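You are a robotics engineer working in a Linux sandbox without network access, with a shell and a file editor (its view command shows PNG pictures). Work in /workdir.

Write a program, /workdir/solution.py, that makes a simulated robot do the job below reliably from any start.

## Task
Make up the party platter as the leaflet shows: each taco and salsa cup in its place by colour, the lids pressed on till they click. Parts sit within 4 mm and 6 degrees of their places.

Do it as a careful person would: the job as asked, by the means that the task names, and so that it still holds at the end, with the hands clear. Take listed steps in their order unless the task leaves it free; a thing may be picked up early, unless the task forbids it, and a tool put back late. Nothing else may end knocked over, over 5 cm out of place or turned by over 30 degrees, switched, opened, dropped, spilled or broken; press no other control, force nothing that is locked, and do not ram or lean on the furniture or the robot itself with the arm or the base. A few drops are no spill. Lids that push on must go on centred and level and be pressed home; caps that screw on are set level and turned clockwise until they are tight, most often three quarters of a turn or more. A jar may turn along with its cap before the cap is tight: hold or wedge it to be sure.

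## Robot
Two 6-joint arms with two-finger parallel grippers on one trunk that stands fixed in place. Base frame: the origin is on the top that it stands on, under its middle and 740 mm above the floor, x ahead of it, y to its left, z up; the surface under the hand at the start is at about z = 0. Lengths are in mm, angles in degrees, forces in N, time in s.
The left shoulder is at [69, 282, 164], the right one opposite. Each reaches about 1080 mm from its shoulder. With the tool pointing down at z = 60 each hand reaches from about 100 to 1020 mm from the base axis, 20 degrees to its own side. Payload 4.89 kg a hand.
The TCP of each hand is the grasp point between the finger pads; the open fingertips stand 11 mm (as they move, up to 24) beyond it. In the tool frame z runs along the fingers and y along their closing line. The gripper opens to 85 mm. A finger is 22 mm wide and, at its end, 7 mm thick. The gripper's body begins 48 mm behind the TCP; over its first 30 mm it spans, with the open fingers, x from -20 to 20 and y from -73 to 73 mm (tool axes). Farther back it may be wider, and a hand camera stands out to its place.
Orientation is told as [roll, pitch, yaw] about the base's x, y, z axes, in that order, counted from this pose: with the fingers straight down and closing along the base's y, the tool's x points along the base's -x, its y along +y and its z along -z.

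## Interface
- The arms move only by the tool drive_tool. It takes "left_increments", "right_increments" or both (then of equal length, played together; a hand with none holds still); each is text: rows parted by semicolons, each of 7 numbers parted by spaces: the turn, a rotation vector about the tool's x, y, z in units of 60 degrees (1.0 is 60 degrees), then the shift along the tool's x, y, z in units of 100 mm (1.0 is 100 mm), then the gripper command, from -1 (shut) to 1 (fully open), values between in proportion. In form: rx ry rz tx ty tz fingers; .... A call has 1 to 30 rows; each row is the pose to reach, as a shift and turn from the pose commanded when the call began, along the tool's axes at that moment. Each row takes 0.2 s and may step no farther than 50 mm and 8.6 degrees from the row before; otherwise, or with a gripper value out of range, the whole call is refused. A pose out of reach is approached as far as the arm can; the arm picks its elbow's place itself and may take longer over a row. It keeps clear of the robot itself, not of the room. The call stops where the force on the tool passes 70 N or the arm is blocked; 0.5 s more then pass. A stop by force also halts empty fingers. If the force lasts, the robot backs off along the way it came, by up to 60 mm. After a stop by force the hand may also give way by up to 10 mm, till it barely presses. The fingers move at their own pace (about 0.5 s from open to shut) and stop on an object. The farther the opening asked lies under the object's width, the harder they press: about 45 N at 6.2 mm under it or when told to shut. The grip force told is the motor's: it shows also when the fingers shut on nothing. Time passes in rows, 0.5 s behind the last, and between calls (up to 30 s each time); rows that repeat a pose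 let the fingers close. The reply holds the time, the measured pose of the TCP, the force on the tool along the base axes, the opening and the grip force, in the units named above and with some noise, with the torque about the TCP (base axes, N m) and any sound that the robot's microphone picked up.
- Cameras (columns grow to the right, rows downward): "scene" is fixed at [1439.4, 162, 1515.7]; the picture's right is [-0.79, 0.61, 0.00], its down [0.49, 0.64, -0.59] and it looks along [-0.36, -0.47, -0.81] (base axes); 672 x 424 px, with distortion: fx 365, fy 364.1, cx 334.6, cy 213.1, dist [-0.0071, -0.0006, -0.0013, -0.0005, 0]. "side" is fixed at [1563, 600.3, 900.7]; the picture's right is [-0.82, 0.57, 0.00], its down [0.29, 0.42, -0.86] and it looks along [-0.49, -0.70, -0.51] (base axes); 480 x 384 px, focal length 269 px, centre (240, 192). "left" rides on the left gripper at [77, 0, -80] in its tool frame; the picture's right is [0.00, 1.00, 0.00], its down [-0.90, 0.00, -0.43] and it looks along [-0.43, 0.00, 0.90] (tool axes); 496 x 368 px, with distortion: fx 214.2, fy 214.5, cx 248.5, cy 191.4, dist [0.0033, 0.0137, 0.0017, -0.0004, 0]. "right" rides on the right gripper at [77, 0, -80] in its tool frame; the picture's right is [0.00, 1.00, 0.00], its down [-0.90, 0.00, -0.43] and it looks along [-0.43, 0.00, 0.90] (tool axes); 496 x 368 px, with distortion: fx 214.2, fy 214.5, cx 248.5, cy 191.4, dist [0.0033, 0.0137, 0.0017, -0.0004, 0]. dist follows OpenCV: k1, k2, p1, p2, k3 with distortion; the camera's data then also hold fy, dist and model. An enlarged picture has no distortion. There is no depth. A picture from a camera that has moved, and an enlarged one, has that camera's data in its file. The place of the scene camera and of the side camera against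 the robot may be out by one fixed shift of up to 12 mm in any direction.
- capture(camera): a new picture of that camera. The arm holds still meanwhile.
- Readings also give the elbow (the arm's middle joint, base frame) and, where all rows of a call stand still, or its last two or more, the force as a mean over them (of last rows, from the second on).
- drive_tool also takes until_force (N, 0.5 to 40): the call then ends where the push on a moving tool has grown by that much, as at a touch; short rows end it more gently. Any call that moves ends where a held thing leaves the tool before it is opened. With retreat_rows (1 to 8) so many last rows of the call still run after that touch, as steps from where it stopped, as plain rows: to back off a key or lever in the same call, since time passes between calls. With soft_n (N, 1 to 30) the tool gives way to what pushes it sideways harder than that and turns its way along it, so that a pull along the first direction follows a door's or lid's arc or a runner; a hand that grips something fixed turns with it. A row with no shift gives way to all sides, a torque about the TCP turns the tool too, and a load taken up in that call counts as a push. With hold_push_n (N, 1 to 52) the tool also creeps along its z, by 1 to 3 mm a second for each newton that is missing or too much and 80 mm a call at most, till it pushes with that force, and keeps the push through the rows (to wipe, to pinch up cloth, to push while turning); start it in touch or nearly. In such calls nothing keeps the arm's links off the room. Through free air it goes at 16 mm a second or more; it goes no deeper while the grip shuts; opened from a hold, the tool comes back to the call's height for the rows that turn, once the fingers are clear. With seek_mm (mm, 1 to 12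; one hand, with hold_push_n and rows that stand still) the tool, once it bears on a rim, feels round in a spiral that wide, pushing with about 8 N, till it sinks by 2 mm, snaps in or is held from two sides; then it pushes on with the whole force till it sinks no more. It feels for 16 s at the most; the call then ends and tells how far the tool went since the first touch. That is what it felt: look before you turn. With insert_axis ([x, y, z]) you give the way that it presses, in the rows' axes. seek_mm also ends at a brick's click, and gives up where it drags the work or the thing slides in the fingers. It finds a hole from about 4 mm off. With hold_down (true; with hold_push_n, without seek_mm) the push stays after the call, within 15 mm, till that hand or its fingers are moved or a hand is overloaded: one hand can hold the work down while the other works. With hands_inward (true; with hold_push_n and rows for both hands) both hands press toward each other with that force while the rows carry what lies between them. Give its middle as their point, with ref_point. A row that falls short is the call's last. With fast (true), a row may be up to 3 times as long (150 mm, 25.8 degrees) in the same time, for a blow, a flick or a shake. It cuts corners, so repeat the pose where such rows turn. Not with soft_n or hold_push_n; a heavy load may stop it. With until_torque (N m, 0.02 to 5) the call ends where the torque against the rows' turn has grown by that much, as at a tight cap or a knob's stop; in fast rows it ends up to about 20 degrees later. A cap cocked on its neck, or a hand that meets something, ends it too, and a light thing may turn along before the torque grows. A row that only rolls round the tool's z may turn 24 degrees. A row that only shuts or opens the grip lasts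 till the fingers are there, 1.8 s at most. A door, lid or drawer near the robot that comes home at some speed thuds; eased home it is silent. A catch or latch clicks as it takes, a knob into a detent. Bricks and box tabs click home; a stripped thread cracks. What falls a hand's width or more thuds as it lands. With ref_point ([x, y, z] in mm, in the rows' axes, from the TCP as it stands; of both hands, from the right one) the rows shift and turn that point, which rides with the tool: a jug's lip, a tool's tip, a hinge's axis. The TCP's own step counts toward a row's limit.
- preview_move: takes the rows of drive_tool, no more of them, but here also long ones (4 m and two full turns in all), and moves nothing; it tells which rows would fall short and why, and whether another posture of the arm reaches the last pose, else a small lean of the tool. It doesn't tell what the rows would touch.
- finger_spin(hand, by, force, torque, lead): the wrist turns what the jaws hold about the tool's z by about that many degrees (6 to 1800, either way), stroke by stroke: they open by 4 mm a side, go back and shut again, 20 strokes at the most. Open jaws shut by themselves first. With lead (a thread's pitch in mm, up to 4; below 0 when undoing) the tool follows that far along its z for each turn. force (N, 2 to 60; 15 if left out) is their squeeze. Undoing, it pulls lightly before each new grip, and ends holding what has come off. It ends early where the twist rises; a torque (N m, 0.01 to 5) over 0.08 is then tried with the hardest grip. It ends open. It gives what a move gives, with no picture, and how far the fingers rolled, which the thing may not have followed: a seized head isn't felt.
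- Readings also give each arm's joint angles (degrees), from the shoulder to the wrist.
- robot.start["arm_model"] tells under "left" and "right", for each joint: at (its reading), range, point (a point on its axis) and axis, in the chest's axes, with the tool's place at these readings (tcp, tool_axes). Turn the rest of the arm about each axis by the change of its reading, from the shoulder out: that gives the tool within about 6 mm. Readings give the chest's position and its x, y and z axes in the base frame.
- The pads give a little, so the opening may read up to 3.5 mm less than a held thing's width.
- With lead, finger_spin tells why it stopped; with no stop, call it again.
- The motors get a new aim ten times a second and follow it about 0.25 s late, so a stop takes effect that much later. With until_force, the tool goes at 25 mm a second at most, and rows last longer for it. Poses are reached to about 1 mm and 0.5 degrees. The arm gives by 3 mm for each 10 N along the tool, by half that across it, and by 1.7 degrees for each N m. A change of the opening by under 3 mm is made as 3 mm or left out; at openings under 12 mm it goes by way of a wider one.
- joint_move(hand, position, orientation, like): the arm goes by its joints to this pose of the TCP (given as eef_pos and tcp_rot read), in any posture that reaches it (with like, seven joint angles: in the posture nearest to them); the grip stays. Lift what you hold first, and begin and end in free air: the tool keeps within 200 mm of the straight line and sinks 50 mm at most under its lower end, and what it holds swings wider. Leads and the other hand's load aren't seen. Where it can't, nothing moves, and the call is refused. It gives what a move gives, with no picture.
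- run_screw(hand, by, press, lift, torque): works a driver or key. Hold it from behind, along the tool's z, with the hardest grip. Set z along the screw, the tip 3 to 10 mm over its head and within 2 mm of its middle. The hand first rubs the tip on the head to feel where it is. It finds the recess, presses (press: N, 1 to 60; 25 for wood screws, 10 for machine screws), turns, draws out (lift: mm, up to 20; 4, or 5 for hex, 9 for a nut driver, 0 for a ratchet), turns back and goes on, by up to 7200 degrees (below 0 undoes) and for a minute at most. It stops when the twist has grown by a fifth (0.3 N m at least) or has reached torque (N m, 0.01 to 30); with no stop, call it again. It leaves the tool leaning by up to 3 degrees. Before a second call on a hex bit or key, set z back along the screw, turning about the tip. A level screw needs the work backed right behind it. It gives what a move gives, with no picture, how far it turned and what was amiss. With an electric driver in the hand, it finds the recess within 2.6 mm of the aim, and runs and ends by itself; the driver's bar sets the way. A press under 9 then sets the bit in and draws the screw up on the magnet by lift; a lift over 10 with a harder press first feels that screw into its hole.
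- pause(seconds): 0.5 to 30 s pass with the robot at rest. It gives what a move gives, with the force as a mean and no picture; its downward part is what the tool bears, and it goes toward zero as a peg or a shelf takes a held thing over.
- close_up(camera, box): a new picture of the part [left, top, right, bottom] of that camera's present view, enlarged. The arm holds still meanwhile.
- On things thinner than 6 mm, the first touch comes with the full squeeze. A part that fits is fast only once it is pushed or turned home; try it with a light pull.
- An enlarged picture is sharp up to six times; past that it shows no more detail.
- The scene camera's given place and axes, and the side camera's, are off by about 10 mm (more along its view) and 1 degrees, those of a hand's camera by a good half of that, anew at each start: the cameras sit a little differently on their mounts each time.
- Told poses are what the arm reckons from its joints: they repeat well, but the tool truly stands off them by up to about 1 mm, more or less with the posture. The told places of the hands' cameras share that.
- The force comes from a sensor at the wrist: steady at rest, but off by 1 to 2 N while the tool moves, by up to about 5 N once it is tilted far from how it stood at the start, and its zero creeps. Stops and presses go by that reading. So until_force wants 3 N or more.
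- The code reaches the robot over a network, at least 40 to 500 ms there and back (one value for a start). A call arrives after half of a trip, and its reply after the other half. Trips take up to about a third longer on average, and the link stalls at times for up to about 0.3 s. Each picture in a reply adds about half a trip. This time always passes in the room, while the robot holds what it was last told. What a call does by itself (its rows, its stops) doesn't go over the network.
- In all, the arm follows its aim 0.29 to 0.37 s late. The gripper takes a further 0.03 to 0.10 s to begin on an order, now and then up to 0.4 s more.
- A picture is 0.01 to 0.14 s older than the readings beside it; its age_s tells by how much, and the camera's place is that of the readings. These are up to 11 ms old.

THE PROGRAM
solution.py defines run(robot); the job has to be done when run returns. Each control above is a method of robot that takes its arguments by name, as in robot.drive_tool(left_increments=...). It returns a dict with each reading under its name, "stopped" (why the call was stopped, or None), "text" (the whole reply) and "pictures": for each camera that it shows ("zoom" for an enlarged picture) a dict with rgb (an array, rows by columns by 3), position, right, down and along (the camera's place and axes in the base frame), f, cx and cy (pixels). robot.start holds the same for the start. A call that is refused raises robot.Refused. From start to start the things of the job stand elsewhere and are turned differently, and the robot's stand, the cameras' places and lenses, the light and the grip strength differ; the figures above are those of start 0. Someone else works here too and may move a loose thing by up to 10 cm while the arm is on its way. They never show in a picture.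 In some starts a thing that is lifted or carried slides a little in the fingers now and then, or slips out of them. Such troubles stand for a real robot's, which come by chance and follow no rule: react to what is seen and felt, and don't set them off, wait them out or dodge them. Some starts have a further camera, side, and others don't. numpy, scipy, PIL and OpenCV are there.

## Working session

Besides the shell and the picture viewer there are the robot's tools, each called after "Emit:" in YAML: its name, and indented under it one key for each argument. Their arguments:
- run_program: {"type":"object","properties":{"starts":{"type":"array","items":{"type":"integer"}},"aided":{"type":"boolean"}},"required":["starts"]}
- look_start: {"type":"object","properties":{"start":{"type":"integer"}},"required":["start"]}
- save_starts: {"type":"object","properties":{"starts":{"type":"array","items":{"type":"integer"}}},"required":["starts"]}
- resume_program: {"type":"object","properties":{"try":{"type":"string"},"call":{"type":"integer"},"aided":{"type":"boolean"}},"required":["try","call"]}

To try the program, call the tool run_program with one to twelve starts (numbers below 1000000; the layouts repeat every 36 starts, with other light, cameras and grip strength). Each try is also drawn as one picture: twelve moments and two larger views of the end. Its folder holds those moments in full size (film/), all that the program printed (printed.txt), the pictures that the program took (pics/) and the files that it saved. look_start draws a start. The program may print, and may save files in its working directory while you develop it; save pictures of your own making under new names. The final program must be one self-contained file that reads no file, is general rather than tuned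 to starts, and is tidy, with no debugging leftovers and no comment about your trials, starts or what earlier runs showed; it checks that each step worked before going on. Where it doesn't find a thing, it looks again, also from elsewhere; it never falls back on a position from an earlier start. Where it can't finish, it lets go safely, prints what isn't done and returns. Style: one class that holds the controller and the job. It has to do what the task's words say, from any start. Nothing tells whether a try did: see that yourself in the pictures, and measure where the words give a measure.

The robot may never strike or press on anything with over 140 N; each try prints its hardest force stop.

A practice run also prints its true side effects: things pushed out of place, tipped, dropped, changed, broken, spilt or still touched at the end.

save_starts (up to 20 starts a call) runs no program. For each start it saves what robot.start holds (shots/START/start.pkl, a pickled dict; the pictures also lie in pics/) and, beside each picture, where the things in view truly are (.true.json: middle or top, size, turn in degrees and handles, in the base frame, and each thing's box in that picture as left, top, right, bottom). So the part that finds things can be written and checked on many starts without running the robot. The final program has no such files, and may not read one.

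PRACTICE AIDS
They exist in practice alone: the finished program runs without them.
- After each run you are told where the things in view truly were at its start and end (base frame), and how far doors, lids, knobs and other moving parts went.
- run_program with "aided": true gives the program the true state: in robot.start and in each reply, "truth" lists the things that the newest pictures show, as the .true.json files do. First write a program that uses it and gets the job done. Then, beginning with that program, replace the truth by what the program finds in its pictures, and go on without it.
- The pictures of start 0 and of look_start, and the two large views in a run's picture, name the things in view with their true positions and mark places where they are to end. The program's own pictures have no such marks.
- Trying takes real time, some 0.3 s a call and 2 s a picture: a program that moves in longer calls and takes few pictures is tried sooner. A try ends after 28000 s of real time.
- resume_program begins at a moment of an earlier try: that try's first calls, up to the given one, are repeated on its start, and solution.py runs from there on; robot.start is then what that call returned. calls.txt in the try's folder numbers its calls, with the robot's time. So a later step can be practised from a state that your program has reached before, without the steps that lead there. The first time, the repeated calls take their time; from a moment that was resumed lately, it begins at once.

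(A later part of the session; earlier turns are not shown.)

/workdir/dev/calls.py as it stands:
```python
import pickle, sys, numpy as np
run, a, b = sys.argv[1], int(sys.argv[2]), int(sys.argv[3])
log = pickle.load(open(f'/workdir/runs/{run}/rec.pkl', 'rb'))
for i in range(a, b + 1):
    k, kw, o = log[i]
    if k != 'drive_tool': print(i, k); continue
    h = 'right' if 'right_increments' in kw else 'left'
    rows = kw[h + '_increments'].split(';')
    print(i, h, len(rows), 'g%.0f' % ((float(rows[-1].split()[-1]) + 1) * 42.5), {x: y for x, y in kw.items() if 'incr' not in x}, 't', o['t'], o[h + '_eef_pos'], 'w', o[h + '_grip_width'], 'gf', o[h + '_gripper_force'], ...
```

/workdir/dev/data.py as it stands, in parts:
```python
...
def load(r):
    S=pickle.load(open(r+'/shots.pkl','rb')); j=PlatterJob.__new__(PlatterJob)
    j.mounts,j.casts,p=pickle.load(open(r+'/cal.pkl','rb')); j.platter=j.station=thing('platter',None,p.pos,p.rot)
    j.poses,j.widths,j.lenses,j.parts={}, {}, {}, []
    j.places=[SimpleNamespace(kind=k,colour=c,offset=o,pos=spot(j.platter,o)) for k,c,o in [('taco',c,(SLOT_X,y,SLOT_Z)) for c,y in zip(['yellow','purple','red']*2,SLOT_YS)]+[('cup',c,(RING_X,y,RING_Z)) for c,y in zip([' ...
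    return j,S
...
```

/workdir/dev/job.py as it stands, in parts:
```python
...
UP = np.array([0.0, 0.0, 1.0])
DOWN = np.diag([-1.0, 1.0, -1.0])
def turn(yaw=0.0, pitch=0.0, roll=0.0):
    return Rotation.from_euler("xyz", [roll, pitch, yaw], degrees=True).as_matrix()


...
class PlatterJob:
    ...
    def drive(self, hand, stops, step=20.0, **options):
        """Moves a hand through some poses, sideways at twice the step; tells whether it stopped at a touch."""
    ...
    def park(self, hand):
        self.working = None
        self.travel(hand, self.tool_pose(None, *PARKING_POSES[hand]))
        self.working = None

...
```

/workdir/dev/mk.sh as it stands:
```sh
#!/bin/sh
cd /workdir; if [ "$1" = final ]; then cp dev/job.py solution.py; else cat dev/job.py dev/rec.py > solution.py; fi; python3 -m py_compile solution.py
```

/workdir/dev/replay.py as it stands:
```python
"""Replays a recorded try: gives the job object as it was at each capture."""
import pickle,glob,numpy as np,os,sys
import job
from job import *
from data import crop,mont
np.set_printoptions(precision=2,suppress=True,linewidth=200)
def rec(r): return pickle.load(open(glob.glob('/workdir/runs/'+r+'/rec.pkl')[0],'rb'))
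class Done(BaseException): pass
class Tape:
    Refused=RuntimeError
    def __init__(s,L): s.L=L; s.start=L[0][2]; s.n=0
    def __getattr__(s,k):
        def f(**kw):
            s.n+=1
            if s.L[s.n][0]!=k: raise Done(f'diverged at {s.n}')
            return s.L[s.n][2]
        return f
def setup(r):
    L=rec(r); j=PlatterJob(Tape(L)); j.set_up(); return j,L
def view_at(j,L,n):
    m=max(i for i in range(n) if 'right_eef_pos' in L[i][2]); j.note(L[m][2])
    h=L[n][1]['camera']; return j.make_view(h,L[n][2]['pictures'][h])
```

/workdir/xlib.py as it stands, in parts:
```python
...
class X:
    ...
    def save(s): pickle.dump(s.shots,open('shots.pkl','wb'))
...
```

Emit:
run_program:
  starts: [72,73,75,78,79,84,87,91]
  aided: true

```text
start 72: the program ran to its end; ended at 555 s after 297 calls; force stops 0; side effects: none; picture: runs/032_start72/film.png
truly, at the start (base frame, mm): party platter middle [501.0, -56.0, 37.0], turned 89.0 degrees; yellow taco middle [337.0, -359.0, 41.0], turned 176.0 degrees; purple taco middle [542.0, 248.0, 43.0], turned 179.0 degrees; red taco middle [422.0, 251.0, 43.0], turned 179.0 degrees; yellow taco middle [530.0, -362.0, 43.0], turned 179.0 degrees; purple taco middle [470.0, -360.0, 43.0], turned 179.0 degrees; red taco middle [482.0, 249.0, 43.0], turned 179.0 degrees; red salsa cup middle [682.0, -428.0, 29.0], turned 86.0 degrees; green salsa cup middle [658.0, -219.0, 29.0], turned 89.0 degrees; white salsa cup middle [700.0, -296.0, 29.0], turned 38.0 degrees; cup lid middle [670.0, -11.0, 18.0], turned -107.0 degrees; cup lid middle [675.0, 161.0, 18.0], turned 34.0 degrees; cup lid middle [629.0, 273.0, 18.0], turned -75.0 degrees; taco rail middle [482.0, 249.0, 34.0], turned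 179.0 degrees; loose red shirt middle [378.0, 497.0, 44.0], its own corners (two of the hem, then the upper outer ends) [[473.0, 507.0, 5.0], [368.0, 478.0, 2.0], [458.0, 627.0, 12.0], [448.0, 438.0, 1.0]], the middle of its top edge [267.0, 530.0, 5.0], 12% lying open; taco rail middle [470.0, -360.0, 34.0], turned 179.0 degrees
truly, at the end (base frame, mm): party platter middle [501.0, -56.0, 37.0], turned 89.0 degrees; yellow taco middle [459.0, -25.0, 50.0], turned 89.0 degrees; purple taco middle [460.0, 36.0, 50.0], turned 89.0 degrees; red taco middle [461.0, 94.0, 50.0], turned 89.0 degrees; yellow taco middle [457.0, -206.0, 50.0], turned 89.0 degrees; purple taco middle [456.0, -145.0, 50.0], turned 90.0 degrees; red taco middle [458.0, -85.0, 50.0], turned 89.0 degrees; red salsa cup middle [565.0, -158.0, 36.0], turned 86.0 degrees; green salsa cup middle [567.0, -57.0, 36.0], turned 89.0 degrees; white salsa cup middle [568.0, 44.0, 36.0], turned 35.0 degrees; cup lid middle [565.0, -158.0, 53.0], turned -108.0 degrees; cup lid middle [567.0, -57.0, 53.0], turned 77.0 degrees; cup lid middle [568.0, 44.0, 53.0], turned -32.0 degrees; taco rail middle [470.0, -360.0, 34.0], turned 179.0 degrees; loose red shirt middle [378.0, 497.0, 44.0], its own corners (two of the hem, then the upper outer ends) [[473.0, 507.0, 5.0], [368.0, 478.0, 2.0], [458.0, 627.0, 12.0], [448.0, 438.0, 1.0]], the middle of its top edge [267.0, 530.0, 5.0], 12% lying open; taco rail middle [482.0, 250.0, 34.0], turned 179.0 degrees
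39 survey 1 missing [[], [], []]
!!! parted 212
The platter is made up.
t 554.7 calls 297

start 73: the program ran to its end; ended at 590 s after 295 calls; force stops 0; side effects: none; picture: runs/032_start73/film.png
truly, at the start (base frame, mm): party platter middle [498.0, -54.0, 37.0], turned 88.0 degrees; yellow taco middle [401.0, -355.0, 43.0], turned 178.0 degrees; purple taco middle [544.0, 250.0, 43.0], turned 178.0 degrees; red taco middle [424.0, 254.0, 43.0], turned 178.0 degrees; yellow taco middle [521.0, -360.0, 43.0], turned 178.0 degrees; purple taco middle [461.0, -357.0, 43.0], turned 178.0 degrees; red taco middle [484.0, 252.0, 43.0], turned 178.0 degrees; red salsa cup middle [596.0, -376.0, 29.0], turned -16.0 degrees; green salsa cup middle [664.0, -123.0, 29.0], turned 58.0 degrees; white salsa cup middle [662.0, -237.0, 29.0], turned 26.0 degrees; cup lid middle [677.0, 33.0, 18.0], turned 144.0 degrees; cup lid middle [667.0, 185.0, 18.0], turned 88.0 degrees; cup lid middle [667.0, 301.0, 18.0], turned 149.0 degrees; taco rail middle [484.0, 252.0, 34.0], turned 178.0 degrees; loose red shirt middle [378.0, 497.0, 44.0], its own corners (two of the hem, then the upper outer ends) [[473.0, 506.0, 5.0], [368.0, 478.0, 2.0], [459.0, 626.0, 12.0], [448.0, 437.0, 1.0]], the middle of its top edge [267.0, 530.0, 5.0], 12% lying open; green prep board middle [438.0, -51.0, 6.0], turned 88.0 degrees
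truly, at the end (base frame, mm): party platter middle [498.0, -53.0, 37.0], turned 88.0 degrees; yellow taco middle [449.0, -203.0, 50.0], turned 88.0 degrees; purple taco middle [458.0, 38.0, 50.0], turned 88.0 degrees; red taco middle [460.0, 98.0, 50.0], turned 88.0 degrees; yellow taco middle [456.0, -22.0, 50.0], turned 88.0 degrees; purple taco middle [450.0, -142.0, 50.0], turned 88.0 degrees; red taco middle [454.0, -83.0, 50.0], turned 88.0 degrees; red salsa cup middle [559.0, -156.0, 36.0], turned -18.0 degrees; green salsa cup middle [562.0, -56.0, 36.0], turned 56.0 degrees; white salsa cup middle [567.0, 44.0, 36.0], turned 24.0 degrees; cup lid middle [559.0, -156.0, 53.0], turned 142.0 degrees; cup lid middle [562.0, -56.0, 53.0], turned 128.0 degrees; cup lid middle [567.0, 44.0, 53.0], turned -170.0 degrees; taco rail middle [461.0, -357.0, 34.0], turned 178.0 degrees; loose red shirt middle [378.0, 497.0, 44.0], its own corners (two of the hem, then the upper outer ends) [[473.0, 506.0, 5.0], [368.0, 478.0, 2.0], [459.0, 626.0, 12.0], [448.0, 437.0, 1.0]], the middle of its top edge [267.0, 530.0, 5.0], 12% lying open; taco rail middle [484.0, 252.0, 34.0], turned 178.0 degrees
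40 survey 1 missing [[], [], []]
!!! parted 211
The platter is made up.
t 589.7 calls 295

start 75: the program ran to its end; ended at 515 s after 292 calls; force stops 0; side effects: none; picture: runs/032_start75/film.png
truly, at the start (base frame, mm): party platter middle [500.0, -70.0, 37.0], turned 90.0 degrees; yellow taco middle [344.0, -364.0, 41.0], turned -13.0 degrees; purple taco middle [535.0, 235.0, 43.0], turned 180.0 degrees; red taco middle [415.0, 235.0, 43.0], turned 180.0 degrees; yellow taco middle [535.0, -375.0, 43.0], turned 180.0 degrees; purple taco middle [475.0, -375.0, 43.0], turned 180.0 degrees; red taco middle [475.0, 235.0, 43.0], turned 180.0 degrees; red salsa cup middle [613.0, -396.0, 29.0], turned 77.0 degrees; green salsa cup middle [657.0, -192.0, 29.0], turned 177.0 degrees; white salsa cup middle [703.0, -331.0, 29.0], turned 180.0 degrees; cup lid middle [668.0, 32.0, 18.0], turned -172.0 degrees; cup lid middle [680.0, 144.0, 18.0], turned 34.0 degrees; cup lid middle [672.0, 313.0, 18.0], turned 108.0 degrees; taco rail middle [475.0, 235.0, 34.0], turned 180.0 degrees; taco rail middle [475.0, -375.0, 34.0], turned 180.0 degrees; platter leaflet middle [273.0, -70.0, 145.0], turned 90.0 degrees
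truly, at the end (base frame, mm): party platter middle [500.0, -70.0, 37.0], turned 90.0 degrees; yellow taco middle [457.0, -40.0, 50.0], turned 90.0 degrees; purple taco middle [457.0, 20.0, 50.0], turned 90.0 degrees; red taco middle [457.0, 81.0, 50.0], turned 90.0 degrees; yellow taco middle [457.0, -220.0, 50.0], turned 90.0 degrees; purple taco middle [457.0, -159.0, 50.0], turned 90.0 degrees; red taco middle [457.0, -100.0, 50.0], turned 90.0 degrees; red salsa cup middle [565.0, -170.0, 36.0], turned 77.0 degrees; green salsa cup middle [565.0, -70.0, 36.0], turned 177.0 degrees; white salsa cup middle [566.0, 30.0, 36.0], turned -179.0 degrees; cup lid middle [565.0, -170.0, 53.0], turned -172.0 degrees; cup lid middle [565.0, -70.0, 53.0], turned 34.0 degrees; cup lid middle [566.0, 30.0, 53.0], turned 153.0 degrees; taco rail middle [475.0, -375.0, 34.0], turned 180.0 degrees; loose red shirt middle [378.0, 497.0, 44.0], its own corners (two of the hem, then the upper outer ends) [[473.0, 506.0, 5.0], [368.0, 478.0, 2.0], [459.0, 626.0, 12.0], [448.0, 437.0, 1.0]], the middle of its top edge [267.0, 530.0, 5.0], 12% lying open; green prep board middle [440.0, -70.0, 6.0], turned 90.0 degrees
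40 survey 1 missing [[], [], []]
The platter is made up.
t 515.4 calls 292

start 78: the program ran to its end; ended at 543 s after 296 calls; force stops 0; side effects: none; picture: runs/032_start78/film.png
truly, at the start (base frame, mm): party platter middle [499.0, -95.0, 37.0], turned 89.0 degrees; yellow taco middle [407.0, -398.0, 43.0], turned 179.0 degrees; purple taco middle [573.0, 328.0, 36.0], turned 146.0 degrees; red taco middle [422.0, 212.0, 43.0], turned 179.0 degrees; yellow taco middle [527.0, -401.0, 43.0], turned 179.0 degrees; purple taco middle [467.0, -400.0, 43.0], turned 179.0 degrees; red taco middle [481.0, 210.0, 43.0], turned 179.0 degrees; red salsa cup middle [617.0, -474.0, 29.0], turned 23.0 degrees; green salsa cup middle [698.0, -255.0, 29.0], turned 56.0 degrees; white salsa cup middle [654.0, -344.0, 29.0], turned 89.0 degrees; cup lid middle [668.0, 32.0, 18.0], turned -168.0 degrees; cup lid middle [665.0, 146.0, 18.0], turned 89.0 degrees; cup lid middle [698.0, 250.0, 18.0], turned 135.0 degrees; taco rail middle [481.0, 210.0, 34.0], turned 179.0 degrees; taco rail middle [467.0, -400.0, 34.0], turned 179.0 degrees; green prep board middle [439.0, -94.0, 6.0], turned 89.0 degrees
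truly, at the end (base frame, mm): party platter middle [499.0, -95.0, 37.0], turned 89.0 degrees; yellow taco middle [453.0, -244.0, 50.0], turned 89.0 degrees; purple taco middle [458.0, -3.0, 50.0], turned 88.0 degrees; red taco middle [460.0, 56.0, 50.0], turned 89.0 degrees; yellow taco middle [457.0, -66.0, 50.0], turned 89.0 degrees; purple taco middle [454.0, -184.0, 50.0], turned 89.0 degrees; red taco middle [456.0, -124.0, 50.0], turned 89.0 degrees; red salsa cup middle [563.0, -196.0, 36.0], turned 22.0 degrees; green salsa cup middle [564.0, -96.0, 36.0], turned 55.0 degrees; white salsa cup middle [566.0, 4.0, 36.0], turned 86.0 degrees; cup lid middle [563.0, -196.0, 53.0], turned -170.0 degrees; cup lid middle [564.0, -96.0, 53.0], turned 80.0 degrees; cup lid middle [566.0, 4.0, 53.0], turned 178.0 degrees; taco rail middle [467.0, -400.0, 34.0], turned 179.0 degrees; loose red shirt middle [378.0, 447.0, 44.0], its own corners (two of the hem, then the upper outer ends) [[473.0, 456.0, 5.0], [368.0, 428.0, 2.0], [459.0, 576.0, 12.0], [448.0, 387.0, 1.0]], the middle of its top edge [267.0, 480.0, 5.0], 12% lying open; green prep board middle [439.0, -94.0, 6.0], turned 89.0 degrees
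39 survey 1 missing [[], [], []]
!!! LEANT 105 the right upper arm leant on something, up to 17 N  [571.5, 330.8, 74.1] [-5.0, -8.7, 56.7]
!!! LEANT 107 the right upper arm leant on something, up to 17 N  [571.1, 330.5, 73.3] [-5.0, -8.9, 56.7]
107 grip right yaw 57 lean -15 cost 57 w 37.9 f 10.7 [13.6 -0.  65.6]
!!! LEANT 108 the right upper arm leant on something, up to 12 N  [541.3, 206.5, 140.7] [-0.1, -14.6, 88.6]
183   locate cup white True [ 158 -340   12] d94.6 s0.65 T0 err[-0.6  1.2  0.2] T0/0
!!! parted 250
The platter is made up.
t 543.3 calls 296

start 79: the program ran to its end; ended at 567 s after 291 calls; force stops 0; side effects: none; picture: runs/032_start79/film.png
truly, at the start (base frame, mm): party platter middle [500.0, -70.0, 37.0], turned 90.0 degrees; yellow taco middle [341.0, -395.0, 41.0], turned -16.0 degrees; purple taco middle [535.0, 235.0, 43.0], turned -180.0 degrees; red taco middle [415.0, 235.0, 43.0], turned -180.0 degrees; yellow taco middle [535.0, -375.0, 43.0], turned -180.0 degrees; purple taco middle [475.0, -375.0, 43.0], turned -180.0 degrees; red taco middle [475.0, 235.0, 43.0], turned -180.0 degrees; red salsa cup middle [619.0, -404.0, 29.0], turned -85.0 degrees; green salsa cup middle [705.0, -219.0, 29.0], turned -124.0 degrees; white salsa cup middle [620.0, -315.0, 29.0], turned 66.0 degrees; cup lid middle [660.0, 90.0, 18.0], turned 90.0 degrees; cup lid middle [660.0, 175.0, 18.0], turned 90.0 degrees; cup lid middle [512.0, 397.0, 6.0], turned 168.0 degrees; taco rail middle [475.0, 235.0, 34.0], turned -180.0 degrees; green prep board middle [440.0, -70.0, 6.0], turned 90.0 degrees; loose red shirt middle [378.0, 497.0, 44.0], its own corners (two of the hem, then the upper outer ends) [[473.0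, 507.0, 5.0], [368.0, 478.0, 2.0], [458.0, 627.0, 12.0], [448.0, 438.0, 1.0]], the middle of its top edge [267.0, 530.0, 5.0], 12% lying open
truly, at the end (base frame, mm): party platter middle [500.0, -70.0, 37.0], turned 90.0 degrees; yellow taco middle [457.0, -39.0, 50.0], turned 90.0 degrees; purple taco middle [456.0, 20.0, 50.0], turned 90.0 degrees; red taco middle [456.0, 79.0, 50.0], turned 90.0 degrees; yellow taco middle [457.0, -220.0, 50.0], turned 90.0 degrees; purple taco middle [455.0, -159.0, 50.0], turned 90.0 degrees; red taco middle [456.0, -100.0, 50.0], turned 90.0 degrees; red salsa cup middle [565.0, -169.0, 36.0], turned -80.0 degrees; green salsa cup middle [565.0, -70.0, 36.0], turned -125.0 degrees; white salsa cup middle [565.0, 31.0, 36.0], turned 65.0 degrees; cup lid middle [565.0, -169.0, 53.0], turned 105.0 degrees; cup lid middle [565.0, -70.0, 53.0], turned 90.0 degrees; cup lid middle [565.0, 31.0, 53.0], turned -147.0 degrees; taco rail middle [475.0, -375.0, 34.0], turned -180.0 degrees; loose red shirt middle [378.0, 497.0, 44.0], its own corners (two of the hem, then the upper outer ends) [[473.0, 507.0, 5.0], [368.0, 478.0, 2.0], [458.0, 627.0, 12.0], [448.0, 438.0, 1.0]], the middle of its top edge [267.0, 530.0, 5.0], 12% lying open; green prep board middle [440.0, -70.0, 6.0], turned 90.0 degrees
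39 survey 1 missing [[], [], []]
!!! parted 195
Moving the lid: it slipped out of the fingers
198   locate lid None True [160 158  12] d70.6 s0.71 T0 err[-0.9 -0.3  0.5] T0/0
The platter is made up.
t 566.4 calls 291

start 84: the program ran to its end; ended at 492 s after 297 calls; force stops 0; side effects: none; picture: runs/032_start84/film.png
truly, at the start (base frame, mm): party platter middle [485.0, -60.0, 37.0], turned 88.0 degrees; yellow taco middle [388.0, -362.0, 43.0], turned 178.0 degrees; purple taco middle [532.0, 243.0, 43.0], turned 178.0 degrees; red taco middle [412.0, 248.0, 43.0], turned 178.0 degrees; yellow taco middle [508.0, -366.0, 43.0], turned 178.0 degrees; purple taco middle [448.0, -364.0, 43.0], turned 178.0 degrees; red taco middle [472.0, 246.0, 43.0], turned 178.0 degrees; red salsa cup middle [614.0, -442.0, 29.0], turned -58.0 degrees; green salsa cup middle [649.0, -213.0, 29.0], turned 118.0 degrees; white salsa cup middle [636.0, -311.0, 29.0], turned 88.0 degrees; cup lid middle [697.0, 70.0, 18.0], turned -86.0 degrees; cup lid middle [610.0, 181.0, 18.0], turned 169.0 degrees; cup lid middle [641.0, 347.0, 13.0], turned -70.0 degrees; taco rail middle [472.0, 246.0, 34.0], turned 178.0 degrees; green prep board middle [425.0, -58.0, 6.0], turned 88.0 degrees; platter leaflet middle [259.0, -52.0, 145.0], turned 88.0 degrees
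truly, at the end (base frame, mm): party platter middle [485.0, -60.0, 37.0], turned 88.0 degrees; yellow taco middle [436.0, -210.0, 50.0], turned 88.0 degrees; purple taco middle [444.0, 30.0, 50.0], turned 88.0 degrees; red taco middle [447.0, 90.0, 50.0], turned 88.0 degrees; yellow taco middle [443.0, -29.0, 50.0], turned 88.0 degrees; purple taco middle [438.0, -149.0, 50.0], turned 88.0 degrees; red taco middle [441.0, -89.0, 50.0], turned 88.0 degrees; red salsa cup middle [546.0, -162.0, 36.0], turned -60.0 degrees; green salsa cup middle [550.0, -62.0, 36.0], turned 116.0 degrees; white salsa cup middle [554.0, 37.0, 36.0], turned 85.0 degrees; cup lid middle [546.0, -162.0, 53.0], turned -45.0 degrees; cup lid middle [550.0, -62.0, 53.0], turned 167.0 degrees; cup lid middle [554.0, 37.0, 53.0], turned -30.0 degrees; taco rail middle [448.0, -364.0, 34.0], turned 178.0 degrees; loose red shirt middle [378.0, 497.0, 44.0], its own corners (two of the hem, then the upper outer ends) [[473.0, 506.0, 5.0], [368.0, 478.0, 2.0], [459.0, 626.0, 12.0], [448.0, 437.0, 1.0]], the middle of its top edge [267.0, 530.0, 5.0], 12% lying open; taco rail middle [472.0, 246.0, 34.0], turned 178.0 degrees
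39 survey 1 missing [[], [], []]
260 grip left yaw 90 lean -15 cost 69 w 57.6 f 17.2 [ 1.9  0.  21.3]
The platter is made up.
t 491.9 calls 297

start 87: the program ran to its end; ended at 565 s after 298 calls; force stops 0; side effects: none; picture: runs/032_start87/film.png
truly, at the start (base frame, mm): party platter middle [500.0, -70.0, 37.0], turned 90.0 degrees; yellow taco middle [358.0, -457.0, 41.0], turned -107.0 degrees; purple taco middle [535.0, 235.0, 43.0], turned 180.0 degrees; red taco middle [415.0, 235.0, 43.0], turned 180.0 degrees; yellow taco middle [535.0, -375.0, 43.0], turned 180.0 degrees; purple taco middle [475.0, -375.0, 43.0], turned 180.0 degrees; red taco middle [475.0, 235.0, 43.0], turned 180.0 degrees; red salsa cup middle [685.0, -410.0, 29.0], turned 133.0 degrees; green salsa cup middle [660.0, -230.0, 29.0], turned 90.0 degrees; white salsa cup middle [690.0, -312.0, 29.0], turned 41.0 degrees; cup lid middle [683.0, 73.0, 18.0], turned 163.0 degrees; cup lid middle [660.0, 175.0, 18.0], turned 90.0 degrees; cup lid middle [643.0, 323.0, 17.0], turned -41.0 degrees; taco rail middle [475.0, 235.0, 34.0], turned 180.0 degrees; taco rail middle [475.0, -375.0, 34.0], turned 180.0 degrees; green prep board middle [440.0, -70.0, 6.0], turned 90.0 degrees
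truly, at the end (base frame, mm): party platter middle [500.0, -70.0, 37.0], turned 90.0 degrees; yellow taco middle [456.0, -39.0, 50.0], turned 90.0 degrees; purple taco middle [457.0, 21.0, 50.0], turned 90.0 degrees; red taco middle [457.0, 81.0, 50.0], turned 90.0 degrees; yellow taco middle [456.0, -220.0, 50.0], turned 90.0 degrees; purple taco middle [456.0, -161.0, 50.0], turned 90.0 degrees; red taco middle [457.0, -99.0, 50.0], turned 90.0 degrees; red salsa cup middle [565.0, -169.0, 36.0], turned 134.0 degrees; green salsa cup middle [565.0, -70.0, 36.0], turned 76.0 degrees; white salsa cup middle [565.0, 30.0, 36.0], turned 40.0 degrees; cup lid middle [565.0, -169.0, 53.0], turned 163.0 degrees; cup lid middle [565.0, -70.0, 53.0], turned 90.0 degrees; cup lid middle [565.0, 30.0, 53.0], turned -27.0 degrees; taco rail middle [475.0, -375.0, 34.0], turned 180.0 degrees; loose red shirt middle [378.0, 497.0, 44.0], its own corners (two of the hem, then the upper outer ends) [[473.0, 506.0, 5.0], [368.0, 478.0, 2.0], [459.0, 626.0, 12.0], [448.0, 437.0, 1.0]], the middle of its top edge [267.0, 530.0, 5.0], 12% lying open; green prep board middle [440.0, -70.0, 6.0], turned 90.0 degrees
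42 survey 1 missing [[], [], []]
170   locate cup green True [ 152 -106   12] d55.1 s0.60 T0 err[ 0.3 -0.6 -0.1] T0/0
!!! parted 179
Moving the green cup: it slipped out of the fingers
261 grip left yaw -61 lean 15 cost 83 w 57.6 f 16.8 [-2.  0. 21.]
The platter is made up.
t 565.2 calls 298

start 91: the program ran to its end; ended at 555 s after 286 calls; force stops 0; side effects: none; picture: runs/032_start91/film.png
truly, at the start (base frame, mm): party platter middle [499.0, -63.0, 37.0], turned 89.0 degrees; yellow taco middle [407.0, -366.0, 43.0], turned 179.0 degrees; purple taco middle [541.0, 241.0, 43.0], turned 179.0 degrees; red taco middle [422.0, 267.0, 43.0], turned 179.0 degrees; yellow taco middle [527.0, -369.0, 43.0], turned 179.0 degrees; purple taco middle [467.0, -367.0, 43.0], turned 179.0 degrees; red taco middle [481.0, 243.0, 43.0], turned 179.0 degrees; red salsa cup middle [614.0, -443.0, 29.0], turned -130.0 degrees; green salsa cup middle [655.0, -227.0, 29.0], turned 89.0 degrees; white salsa cup middle [683.0, -303.0, 29.0], turned -162.0 degrees; cup lid middle [662.0, 93.0, 18.0], turned 89.0 degrees; cup lid middle [646.0, 192.0, 18.0], turned -72.0 degrees; cup lid middle [631.0, 342.0, 13.0], turned -119.0 degrees; taco rail middle [481.0, 243.0, 34.0], turned 179.0 degrees; loose red shirt middle [378.0, 497.0, 44.0], its own corners (two of the hem, then the upper outer ends) [[473.0, 506.0, 5.0], [368.0, 478.0, 2.0], [459.0, 626.0, 12.0], [448.0, 437.0, 1.0]], the middle of its top edge [267.0, 530.0, 5.0], 12% lying open; green prep board middle [439.0, -62.0, 6.0], turned 89.0 degrees
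truly, at the end (base frame, mm): party platter middle [499.0, -63.0, 37.0], turned 89.0 degrees; yellow taco middle [453.0, -213.0, 50.0], turned 89.0 degrees; purple taco middle [458.0, 28.0, 50.0], turned 89.0 degrees; red taco middle [459.0, 87.0, 50.0], turned 89.0 degrees; yellow taco middle [457.0, -33.0, 50.0], turned 88.0 degrees; purple taco middle [454.0, -152.0, 50.0], turned 89.0 degrees; red taco middle [456.0, -93.0, 50.0], turned 89.0 degrees; red salsa cup middle [562.0, -165.0, 36.0], turned -131.0 degrees; green salsa cup middle [564.0, -65.0, 36.0], turned 88.0 degrees; white salsa cup middle [566.0, 36.0, 36.0], turned -163.0 degrees; cup lid middle [562.0, -165.0, 53.0], turned 87.0 degrees; cup lid middle [564.0, -65.0, 53.0], turned -73.0 degrees; cup lid middle [566.0, 36.0, 53.0], turned -120.0 degrees; taco rail middle [467.0, -367.0, 34.0], turned 179.0 degrees; loose red shirt middle [378.0, 497.0, 44.0], its own corners (two of the hem, then the upper outer ends) [[473.0, 506.0, 5.0], [368.0, 478.0, 2.0], [459.0, 626.0, 12.0], [448.0, 437.0, 1.0]], the middle of its top edge [267.0, 530.0, 5.0], 12% lying open; green prep board middle [439.0, -62.0, 6.0], turned 89.0 degrees
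39 survey 1 missing [[], [], []]
The platter is made up.
t 554.5 calls 286
```

```bash
cd /workdir; cp dev/job.py dev/job_v6.py; cat dev/room.py; cat kin.py | head -60; python3 dev/calls.py 032_start78 99 110 | cut -c1-170; python3 - <<'EOF'
import pickle
log = pickle.load(open('/workdir/runs/032_start78/rec.pkl', 'rb'))
for i in range(99,111):
    k,kw,o=log[i]
    if k=='drive_tool': print(i,o['right_tcp_rot'],o['right_joint angles'],o['right_elbow'],[ (x,o[x]) for x in o if 'leant' in x])
EOF
```

```text
from replay import *
def room(j,hand,pos,rot):
    side = 1 if hand == "left" else -1
    base = np.array([60, 420 * side, 164]); wrist = pos - 242 * rot[:, 2] - base
    swing = np.arctan2(wrist[1], wrist[0]) + side * np.arcsin(133.7 / max(np.hypot(*wrist[:2]), 134))
    ahead, across = turn(np.degrees(swing)).T[:2]; link = unit(np.cross(rot[:, 2], across))
    out, up = (wrist - 100 * link) @ ahead, (wrist - 100 * link)[2]; span = np.hypot(out, up)
    slope = np.arctan2(up, out) + np.arccos(np.clip((425 ** 2 + span ** 2 - 392 ** 2) / (2 * 425 * span),-1,1))
    edge = spot(j.station, LEAFLET_TOP) - (base - side * 138 * across)
    return np.linalg.norm(np.cross(edge, np.cos(slope) * ahead + np.sin(slope) * UP), axis=1).min(), np.degrees(swing), span
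def scan(r,lim=60):
    j,L=setup(r); P={}
    for n,(k,kw,o) in enumerate(L):
        if k=='drive_tool':
            h='left' if 'left_increments' in kw else 'right'; pos,rot=P[h]
            rows=np.array([[float(x) for x in row.split()] for row in kw[h+'_increments'].split(';')])
            R=[room(j,h,pos+rot@w[3:6]*100,rot@spin(w[:3]*60)) for w in rows]; R=np.array(R); i=R[:,0].argmin()
            lean=[o[key] for key in o if 'leant' in key]
            if R[i,0]<lim or lean or (h=='left' and R[:,1].min()<-23): print(n,h,'min %.0f at %d/%d ends %.0f %.0f'%(R[i,0],i,len(R),R[0,0],R[-1,0]),'swing %.0f'%R[i,1],o[h+'_eef_pos'],o[h+'_tcp_rot'],lean)
        if 'right_eef_pos' in o:
            for h in('left','right'): P[h]=np.array(o[h+'_eef_pos']),turn(*o[h+'_tcp_rot'][::-1])@DOWN
if __name__=='__main__':
    for r in sys.argv[1:]: print(r); scan(r)
import numpy as np
from scipy.spatial.transform import Rotation as Rot
R0=np.diag([-1.,1.,-1.])
def rpy(r=0,p=0,y=0): return Rot.from_euler('xyz',[r,p,y],degrees=True).as_matrix()@R0
def upper(side,p,R):
    """side=-1 right, +1 left"""
    base=np.array([60,420*side,164.]); w=np.array(p)-242*R[:,2]-base
    j1=np.arctan2(w[1],w[0])+side*np.arcsin(133.7/np.hypot(w[0],w[1]))
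    f=np.array([np.cos(j1),np.sin(j1),0]); n=np.array([-np.sin(j1),np.cos(j1),0])
    a=np.cross(R[:,2],n); a/=np.linalg.norm(a)
    w1=w-100*a; r,h=w1@f,w1[2]; d=np.hypot(r,h)
    el=np.arctan2(h,r)+np.arccos(np.clip((425**2+d*d-392**2)/(2*425*d),-1,1))
    sh=base-side*138*n
    return sh,f*np.cos(el)+np.array([0,0,np.sin(el)]),np.degrees(j1),90-np.degrees(el),d
def clear(side,p,R,P=(500,-70),yaw=0,xt=-323.5):
    sh,u,j1,tilt,d=upper(side,p,R); a=np.radians(yaw)
    y=np.linspace(-210,210,85); E=np.stack([P[0]+xt*np.cos(a)-y*np.sin(a),P[1]+xt*np.sin(a)+y*np.cos(a),277+0*y],1)-sh
    return np.linalg.norm(E-np.outer(E@u,u),axis=1).min(),j1,tilt
if __name__=='__main__':
    print(upper(-1,[542.5,-143.4,319.6],rpy())[2:],upper(1,[597,321.4,303.7],rpy())[2:])
    P=np.array([500,-70,0])
    for d,R in [([200,-305,150],rpy(0,-20,140)),([160,-305,100],rpy(0,-40,140)),([35,-405,110],rpy(0,-30,90)),([35,-305,130],rpy(0,25,0)),([130,88,70],rpy(0,-25,0)),([207,88,90],rpy(0,15,0)),([130,0,90],rpy(0,-35,140))]:
        print(d,np.round(clear(-1,P+d,R),1))
    print()
    for p in [(709,-400,45),(706,-191,45),(700,-300,45),(660,-300,45),(600,-400,45),(566,-170,45),(566,30,45),(535,-375,70),(744,-323,30)]:
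        print(p,np.round(clear(-1,p,rpy()),1),[round(clear(-1,p,rpy(0,-t,0))[0]) for t in (10,20,30)])
    for p in [(668,-327,45),(635,-407,45),(596,-517,45),(690,-400,45),(500,-460,70)]:
        print(18,p,np.round(clear(-1,p,rpy(),(485,-152),-4),1),[round(clear(-1,p,rpy(0,-t,0),(485,-152),-4)[0]) for t in (10,20,30)])
    for p in [(566,-170,60),(560,-255,60),(707,0,30),(700,280,30),(640,400,30),(455,-100,70)]:
        print('L',p,np.round(clear(1,p,rpy()),1))
99 capture
100 right 13 g52 {} t 205.4 [569.8, 330.8, 157.6] w 52.0 gf 0.1 F [-0.6, 0.9, -0.3]  
101 capture
102 right 4 g52 {} t 207.7 [570.6, 329.9, 99.9] w 52.0 gf 0.1 F [-1.6, -0.8, 0.3]  
103 capture
104 right 1 g52 {} t 209.7 [570.1, 331.2, 99.6] w 52.0 gf 0.0 F [-0.1, -0.9, -0.2]  
105 right 6 g52 {'until_force': 4} t 211.8 [571.5, 330.8, 74.1] w 52.0 gf 0.1 F [-0.4, 0.0, 0.4]  
106 capture
107 right 3 g35 {} t 214.9 [571.1, 330.5, 73.3] w 37.9 gf 10.7 F [-1.0, 0.3, 0.4]  
108 right 12 g35 {} t 218.3 [541.3, 206.5, 140.7] w 37.9 gf 10.2 F [-0.1, 0.3, -0.2]  
109 right 26 g35 {'until_force': 3} t 224.1 [542.0, 205.8, 86.4] w 37.9 gf 10.6 F [1.3, -0.3, -1.3]  stopped in row 25 (right hand): the force on the tool changed by as m
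110 right 3 g52 {} t 225.9 [541.4, 205.5, 86.6] w 52.0 gf 0.0 F [0.0, -0.1, 0.6]  
100 [-4.2, -8.9, 57.0] [48.1, 60.3, 0.0, 29.0, 98.7, 92.8, -8.8] [301.1, -140.9, 375.0] []
102 [-4.6, -8.4, 57.0] [48.1, 61.4, 0.0, 35.0, 105.5, 93.2, -8.7] [303.9, -137.1, 367.1] []
104 [-5.0, -8.6, 56.7] [48.3, 61.4, 0.0, 35.2, 105.9, 93.7, -8.3] [303.0, -137.0, 366.9] []
105 [-5.0, -8.7, 56.7] [48.2, 62.3, 0.0, 37.4, 109.0, 93.6, -8.4] [305.1, -134.9, 362.1] [('the right upper arm leant on something, up to 17 N', '')]
107 [-5.0, -8.9, 56.7] [48.2, 62.1, 0.0, 37.9, 109.5, 93.6, -8.4] [305.0, -135.0, 363.1] [('the right upper arm leant on something, up to 17 N', '')]
108 [-0.1, -14.6, 88.6] [39.3, 38.4, 0.0, 72.4, 120.5, 79.0, -48.4] [260.1, -246.9, 497.3] [('the right upper arm leant on something, up to 12 N', '')]
109 [-0.1, -15.0, 88.5] [39.1, 41.4, 0.0, 75.9, 127.2, 78.7, -48.4] [274.1, -237.0, 483.0] []
110 [-0.1, -15.0, 88.5] [39.2, 41.3, 0.0, 76.1, 127.3, 78.8, -48.4] [272.9, -236.8, 483.1] []
```

```bash
cd /workdir/dev; cat replay.py | head -40; python3 room.py 032_start78; cd ..; grep -l LEANT runs/*/printed.txt; grep -h LEANT runs/01*/printed.txt runs/02*/printed.txt | cut -c1-160 | head -20
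```

```text
"""Replays a recorded try: gives the job object as it was at each capture."""
import pickle,glob,numpy as np,os,sys
import job
from job import *
from data import crop,mont
np.set_printoptions(precision=2,suppress=True,linewidth=200)
def rec(r): return pickle.load(open(glob.glob('/workdir/runs/'+r+'/rec.pkl')[0],'rb'))
class Done(BaseException): pass
class Tape:
    Refused=RuntimeError
    def __init__(s,L): s.L=L; s.start=L[0][2]; s.n=0
    def __getattr__(s,k):
        def f(**kw):
            s.n+=1
            if s.L[s.n][0]!=k: raise Done(f'diverged at {s.n}')
            return s.L[s.n][2]
        return f
def setup(r):
    L=rec(r); j=PlatterJob(Tape(L)); j.set_up(); return j,L
def view_at(j,L,n):
    m=max(i for i in range(n) if 'right_eef_pos' in L[i][2]); j.note(L[m][2])
    h=L[n][1]['camera']; return j.make_view(h,L[n][2]['pictures'][h])
032_start78
105 right min 71 at 5/6 ends 76 71 swing 48 [571.5, 330.8, 74.1] [-5.0, -8.7, 56.7] ['']
107 right min 71 at 0/3 ends 71 71 swing 48 [571.1, 330.5, 73.3] [-5.0, -8.9, 56.7] ['']
108 right min 76 at 0/12 ends 76 146 swing 48 [541.3, 206.5, 140.7] [-0.1, -14.6, 88.6] ['']
runs/016_start10/printed.txt
runs/032_start78/printed.txt
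!!! LEANT 227 the right upper arm leant on something, up to 29 N  [747.4, -334.3, 140.0] [-18.2, -37.8, -146.2]
```

```bash
cd /workdir; python3 - <<'EOF'
import pickle, glob, numpy as np, cv2, json
for f in sorted(glob.glob('shots/*/start.pkl'))[:40]:
    s=pickle.load(open(f,'rb'))
    print(f.split('/')[1], {k:np.round(v['position']).astype(int).tolist() for k,v in s['pictures'].items() if k in('scene','side')}, end='; ')
print()
for f in glob.glob('shots/6/pics/*true.json'):
    d=json.load(open(f)); d=d if isinstance(d,list) else d.get('things',d)
    for t in d:
        if 'leaflet' in str(t): print(f,t)
EOF
ls runs/032_start78 runs/032_start78/film | head -40
```

```text
0 {'scene': [1439, 162, 1516], 'side': [1563, 600, 901]}; 1 {'scene': [1200, 593, 1153], 'side': [1281, 1114, 836]}; 10 {'scene': [1288, 612, 1065], 'side': [1372, 1141, 605]}; 11 {'scene': [1934, 514, 1414], 'side': [1407, 664, 898]}; 12 {'scene': [1724, 244, 1317], 'side': [1777, 570, 796]}; 13 {'scene': [1245, 442, 1342], 'side': [1425, 1019, 1021]}; 14 {'scene': [1616, -34, 1535], 'side': [1817, 872, 888]}; 15 {'scene': [1708, 518, 1527], 'side': [1216, 788, 581]}; 16 {'scene': [1885, 208, 1226], 'side': [1078, 821, 638]}; 17 {'scene': [1517, 230, 1473], 'side': [1573, 762, 588]}; 18 {'scene': [1090, 555, 1025], 'side': [1565, 966, 614]}; 19 {'scene': [1601, 298, 1359], 'side': [1249, 729, 909]}; 2 {'scene': [1615, 72, 1478], 'side': [1790, 918, 819]}; 20 {'scene': [1604, 460, 1245], 'side': [1210, 874, 646]}; 21 {'scene': [1546, 710, 1480], 'side': [1239, 836, 596]}; 22 {'scene': [1603, 480, 1056], 'side': [1462, 1458, 872]}; 23 {'scene': [1627, -24, 1566], 'side': [1693, 577, 846]}; 24 {'scene': [1794, -24, 1471], 'side': [1929, 428, 821]}; 25 {'scene': [1336, 156, 1555], 'side': [1850, 903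, 884]}; 3 {'scene': [1686, -42, 1526], 'side': [1711, 927, 966]}; 4 {'scene': [1488, 162, 1505], 'side': [1900, 472, 763]}; 5 {'scene': [2059, 515, 1442], 'side': [1474, 744, 889]}; 6 {'scene': [1901, 51, 1369], 'side': [1158, 762, 850]}; 7 {'scene': [1536, 618, 1040], 'side': [2055, 420, 751]}; 8 {'scene': [1573, 25, 1544], 'side': [1911, 878, 786]}; 9 {'scene': [1434, 373, 1342], 'side': [907, 721, 918]}; 
shots/6/pics/000_side.true.json {'name': 'platter leaflet', 'centre': [273.0, -90.0, 145.0], 'size': [420.0, 193.0, 265.0], 'yaw': 89.0, 'tilt': 0, 'foot_top_z': [12.0, 277.0], 'box': [334, 135, 457, 257]}
shots/6/pics/000_scene.true.json {'name': 'platter leaflet', 'centre': [273.0, -90.0, 145.0], 'size': [420.0, 193.0, 265.0], 'yaw': 89.0, 'tilt': 0, 'foot_top_z': [12.0, 277.0], 'box': [458, 169, 568, 251]}
shots/6/pics/000_right.true.json {'name': 'platter leaflet', 'centre': [273.0, -90.0, 145.0], 'size': [420.0, 193.0, 265.0], 'yaw': 89.0, 'tilt': 0, 'foot_top_z': [12.0, 277.0], 'box': [169, -11, 514, 36]}
shots/6/pics/000_left.true.json {'name': 'platter leaflet', 'centre': [273.0, -90.0, 145.0], 'size': [420.0, 193.0, 265.0], 'yaw': 89.0, 'tilt': 0, 'foot_top_z': [12.0, 277.0], 'box': [-26, -12, 171, 46]}
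runs/032_start78:
calls.txt
film
film.png
log.txt
pics
printed.txt
rec.pkl
solution.py

runs/032_start78/film:
00_0s.png
01_27s.png
02_51s.png
03_77s.png
04_114s.png
05_145s.png
06_182s.png
07_230s.png
08_285s.png
09_356s.png
10_442s.png
11_543s.png
```

```bash
cd /workdir; cat > solution.py <<'EOF'
import numpy as np
def run(robot):
    from PIL import Image
    for cam in ('side','scene'):
        p = robot.start['pictures'][cam]
        v = np.array([260,-70,150]) - p['position']
        u = p['cx'] + p['f'] * (v @ p['right']) / (v @ p['along']); w = p['cy'] + p['f'] * (v @ p['down']) / (v @ p['along'])
        r = robot.close_up(camera=cam, box=[int(u-55), int(w-45), int(u+55), int(w+45)])
        Image.fromarray(r['pictures']['zoom']['rgb']).save(f'z_{cam}.png')
    for i, (pos, rot) in enumerate([((330, 330, 330), (0, 0, 0)), ((300, 330, 300), (-60, 0, 0)), ((260, 330, 330), (0, -50, -90))]):
        try:
            r = robot.joint_move(hand='left', position=list(pos), orientation=list(rot))
            print(r['left_eef_pos'], r['left_tcp_rot'], r['left_joint angles'], r['stopped'])
            Image.fromarray(robot.capture(camera='left')['pictures']['left']['rgb']).save(f'h{i}.png')
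        except robot.Refused as e: print(e)
EOF
echo ok
```

```text
ok
```

Emit:
run_program:
  starts: [22]
  aided: true

```text
start 22: the program ran to its end; ended at 10 s after 8 calls; force stops 0; side effects: none; picture: runs/033_start22/film.png
truly, at the start (base frame, mm): party platter middle [502.0, -75.0, 37.0], turned 89.0 degrees; yellow taco middle [352.0, -363.0, 41.0], turned -174.0 degrees; purple taco middle [543.0, 230.0, 43.0], turned 179.0 degrees; red taco middle [423.0, 232.0, 43.0], turned 179.0 degrees; yellow taco middle [530.0, -380.0, 43.0], turned 179.0 degrees; purple taco middle [470.0, -379.0, 43.0], turned 179.0 degrees; red taco middle [483.0, 231.0, 43.0], turned 179.0 degrees; red salsa cup middle [605.0, -409.0, 29.0], turned 1.0 degrees; green salsa cup middle [703.0, -244.0, 29.0], turned 4.0 degrees; white salsa cup middle [701.0, -329.0, 29.0], turned -83.0 degrees; cup lid middle [684.0, 76.0, 18.0], turned 13.0 degrees; cup lid middle [645.0, 187.0, 18.0], turned 159.0 degrees; cup lid middle [662.0, 315.0, 17.0], turned -160.0 degrees; taco rail middle [483.0, 231.0, 34.0], turned 179.0 degrees; taco rail middle [470.0, -379.0, 34.0], turned 179.0 degrees; green prep board middle [442.0, -73.0, 6.0], turned 89.0 degrees
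truly, at the end (base frame, mm): party platter middle [502.0, -75.0, 37.0], turned 89.0 degrees; yellow taco middle [352.0, -363.0, 41.0], turned -174.0 degrees; purple taco middle [543.0, 230.0, 43.0], turned 179.0 degrees; red taco middle [423.0, 232.0, 43.0], turned 179.0 degrees; yellow taco middle [530.0, -380.0, 43.0], turned 179.0 degrees; purple taco middle [470.0, -379.0, 43.0], turned 179.0 degrees; red taco middle [483.0, 231.0, 43.0], turned 179.0 degrees; red salsa cup middle [605.0, -409.0, 29.0], turned 1.0 degrees; green salsa cup middle [703.0, -244.0, 29.0], turned 4.0 degrees; white salsa cup middle [701.0, -329.0, 29.0], turned -83.0 degrees; cup lid middle [684.0, 76.0, 18.0], turned 13.0 degrees; cup lid middle [645.0, 187.0, 18.0], turned 159.0 degrees; cup lid middle [662.0, 315.0, 17.0], turned -160.0 degrees; loose red shirt middle [378.0, 497.0, 44.0], its own corners (two of the hem, then the upper outer ends) [[473.0, 506.0, 5.0], [368.0, 478.0, 2.0], [459.0, 626.0, 12.0], [448.0, 437.0, 1.0]], the middle of its top edge [267.0, 530.0, 5.0], 12% lying open; taco rail middle [470.0, -379.0, 34.0], turned 179.0 degrees; green prep board middle [442.0, -73.0, 6.0], turned 89.0 degrees
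[330.0, 329.8, 330.7] [0.0, -0.2, 0.0] [-9.7, -34.0, 0.0, 115.8, 82.0, 89.9, -9.7] None
[300.1, 330.4, 300.4] [-59.8, 0.0, 0.0] [-56.5, -30.6, 0.0, 124.4, 38.7, 61.5, -71.6] None
[259.7, 330.2, 330.0] [-0.1, -50.0, -89.9] [-62.7, -40.7, 0.0, 120.1, 32.7, 69.5, -161.6] None
```

```bash
cd /workdir; sh dev/mk.sh; python3 - <<'EOF'
from PIL import Image
d='/workdir/runs/033_start22/'
ims=[Image.open(d+n+'.png').convert('RGB').resize((496,380)) for n in ('z_side','z_scene','h1','h2')]
m=Image.new('RGB',(992,760))
for i,im in enumerate(ims): m.paste(im,(496*(i%2),380*(i//2)))
m.save('/tmp/leaf.png')
EOF
```

```text
(no output)
```

View /tmp/leaf.png

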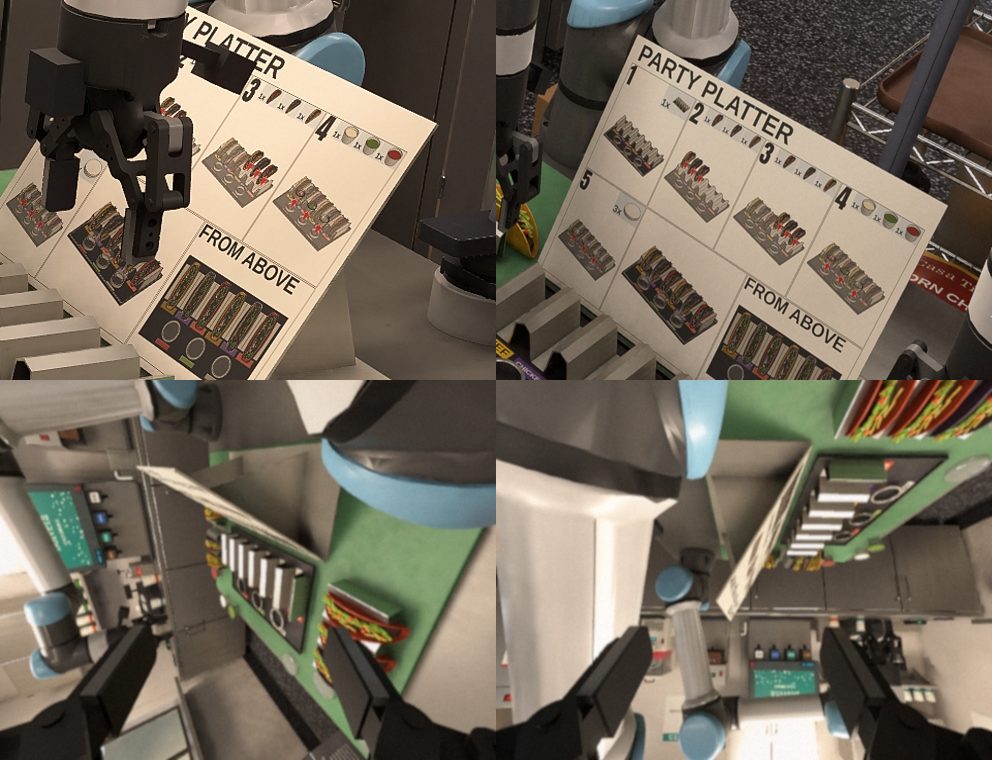

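```bash
cd /workdir; cat dev/job.py > solution.py; cat >> solution.py <<'EOF'

def run(robot):
    j = PlatterJob(robot); j.park('left')
    base = np.array([60, -420, 0.])
    for swing in (-14, -8, 0, 10, 20, 30, 40, 50):
        ahead, across = turn(swing).T[:2]
        at = lambda r: (base + r * ahead + 133.7 * across + 135 * UP, turn(swing) @ DOWN)
        j.drive('right', [at(620)]); last = None
        for r in range(660, 890, 6):
            j.drive('right', [at(r)])
            o = j.reading; lean = [k for k in o if 'leant' in k]
            if lean: break
            last = o['right_joint angles'][:2]
        print(swing, r, last, o['right_joint angles'][:2], o['right_elbow'], lean)
        j.drive('right', [at(620)]); j.drive('right', [at(620)])
EOF
echo ok
```

```text
ok
```

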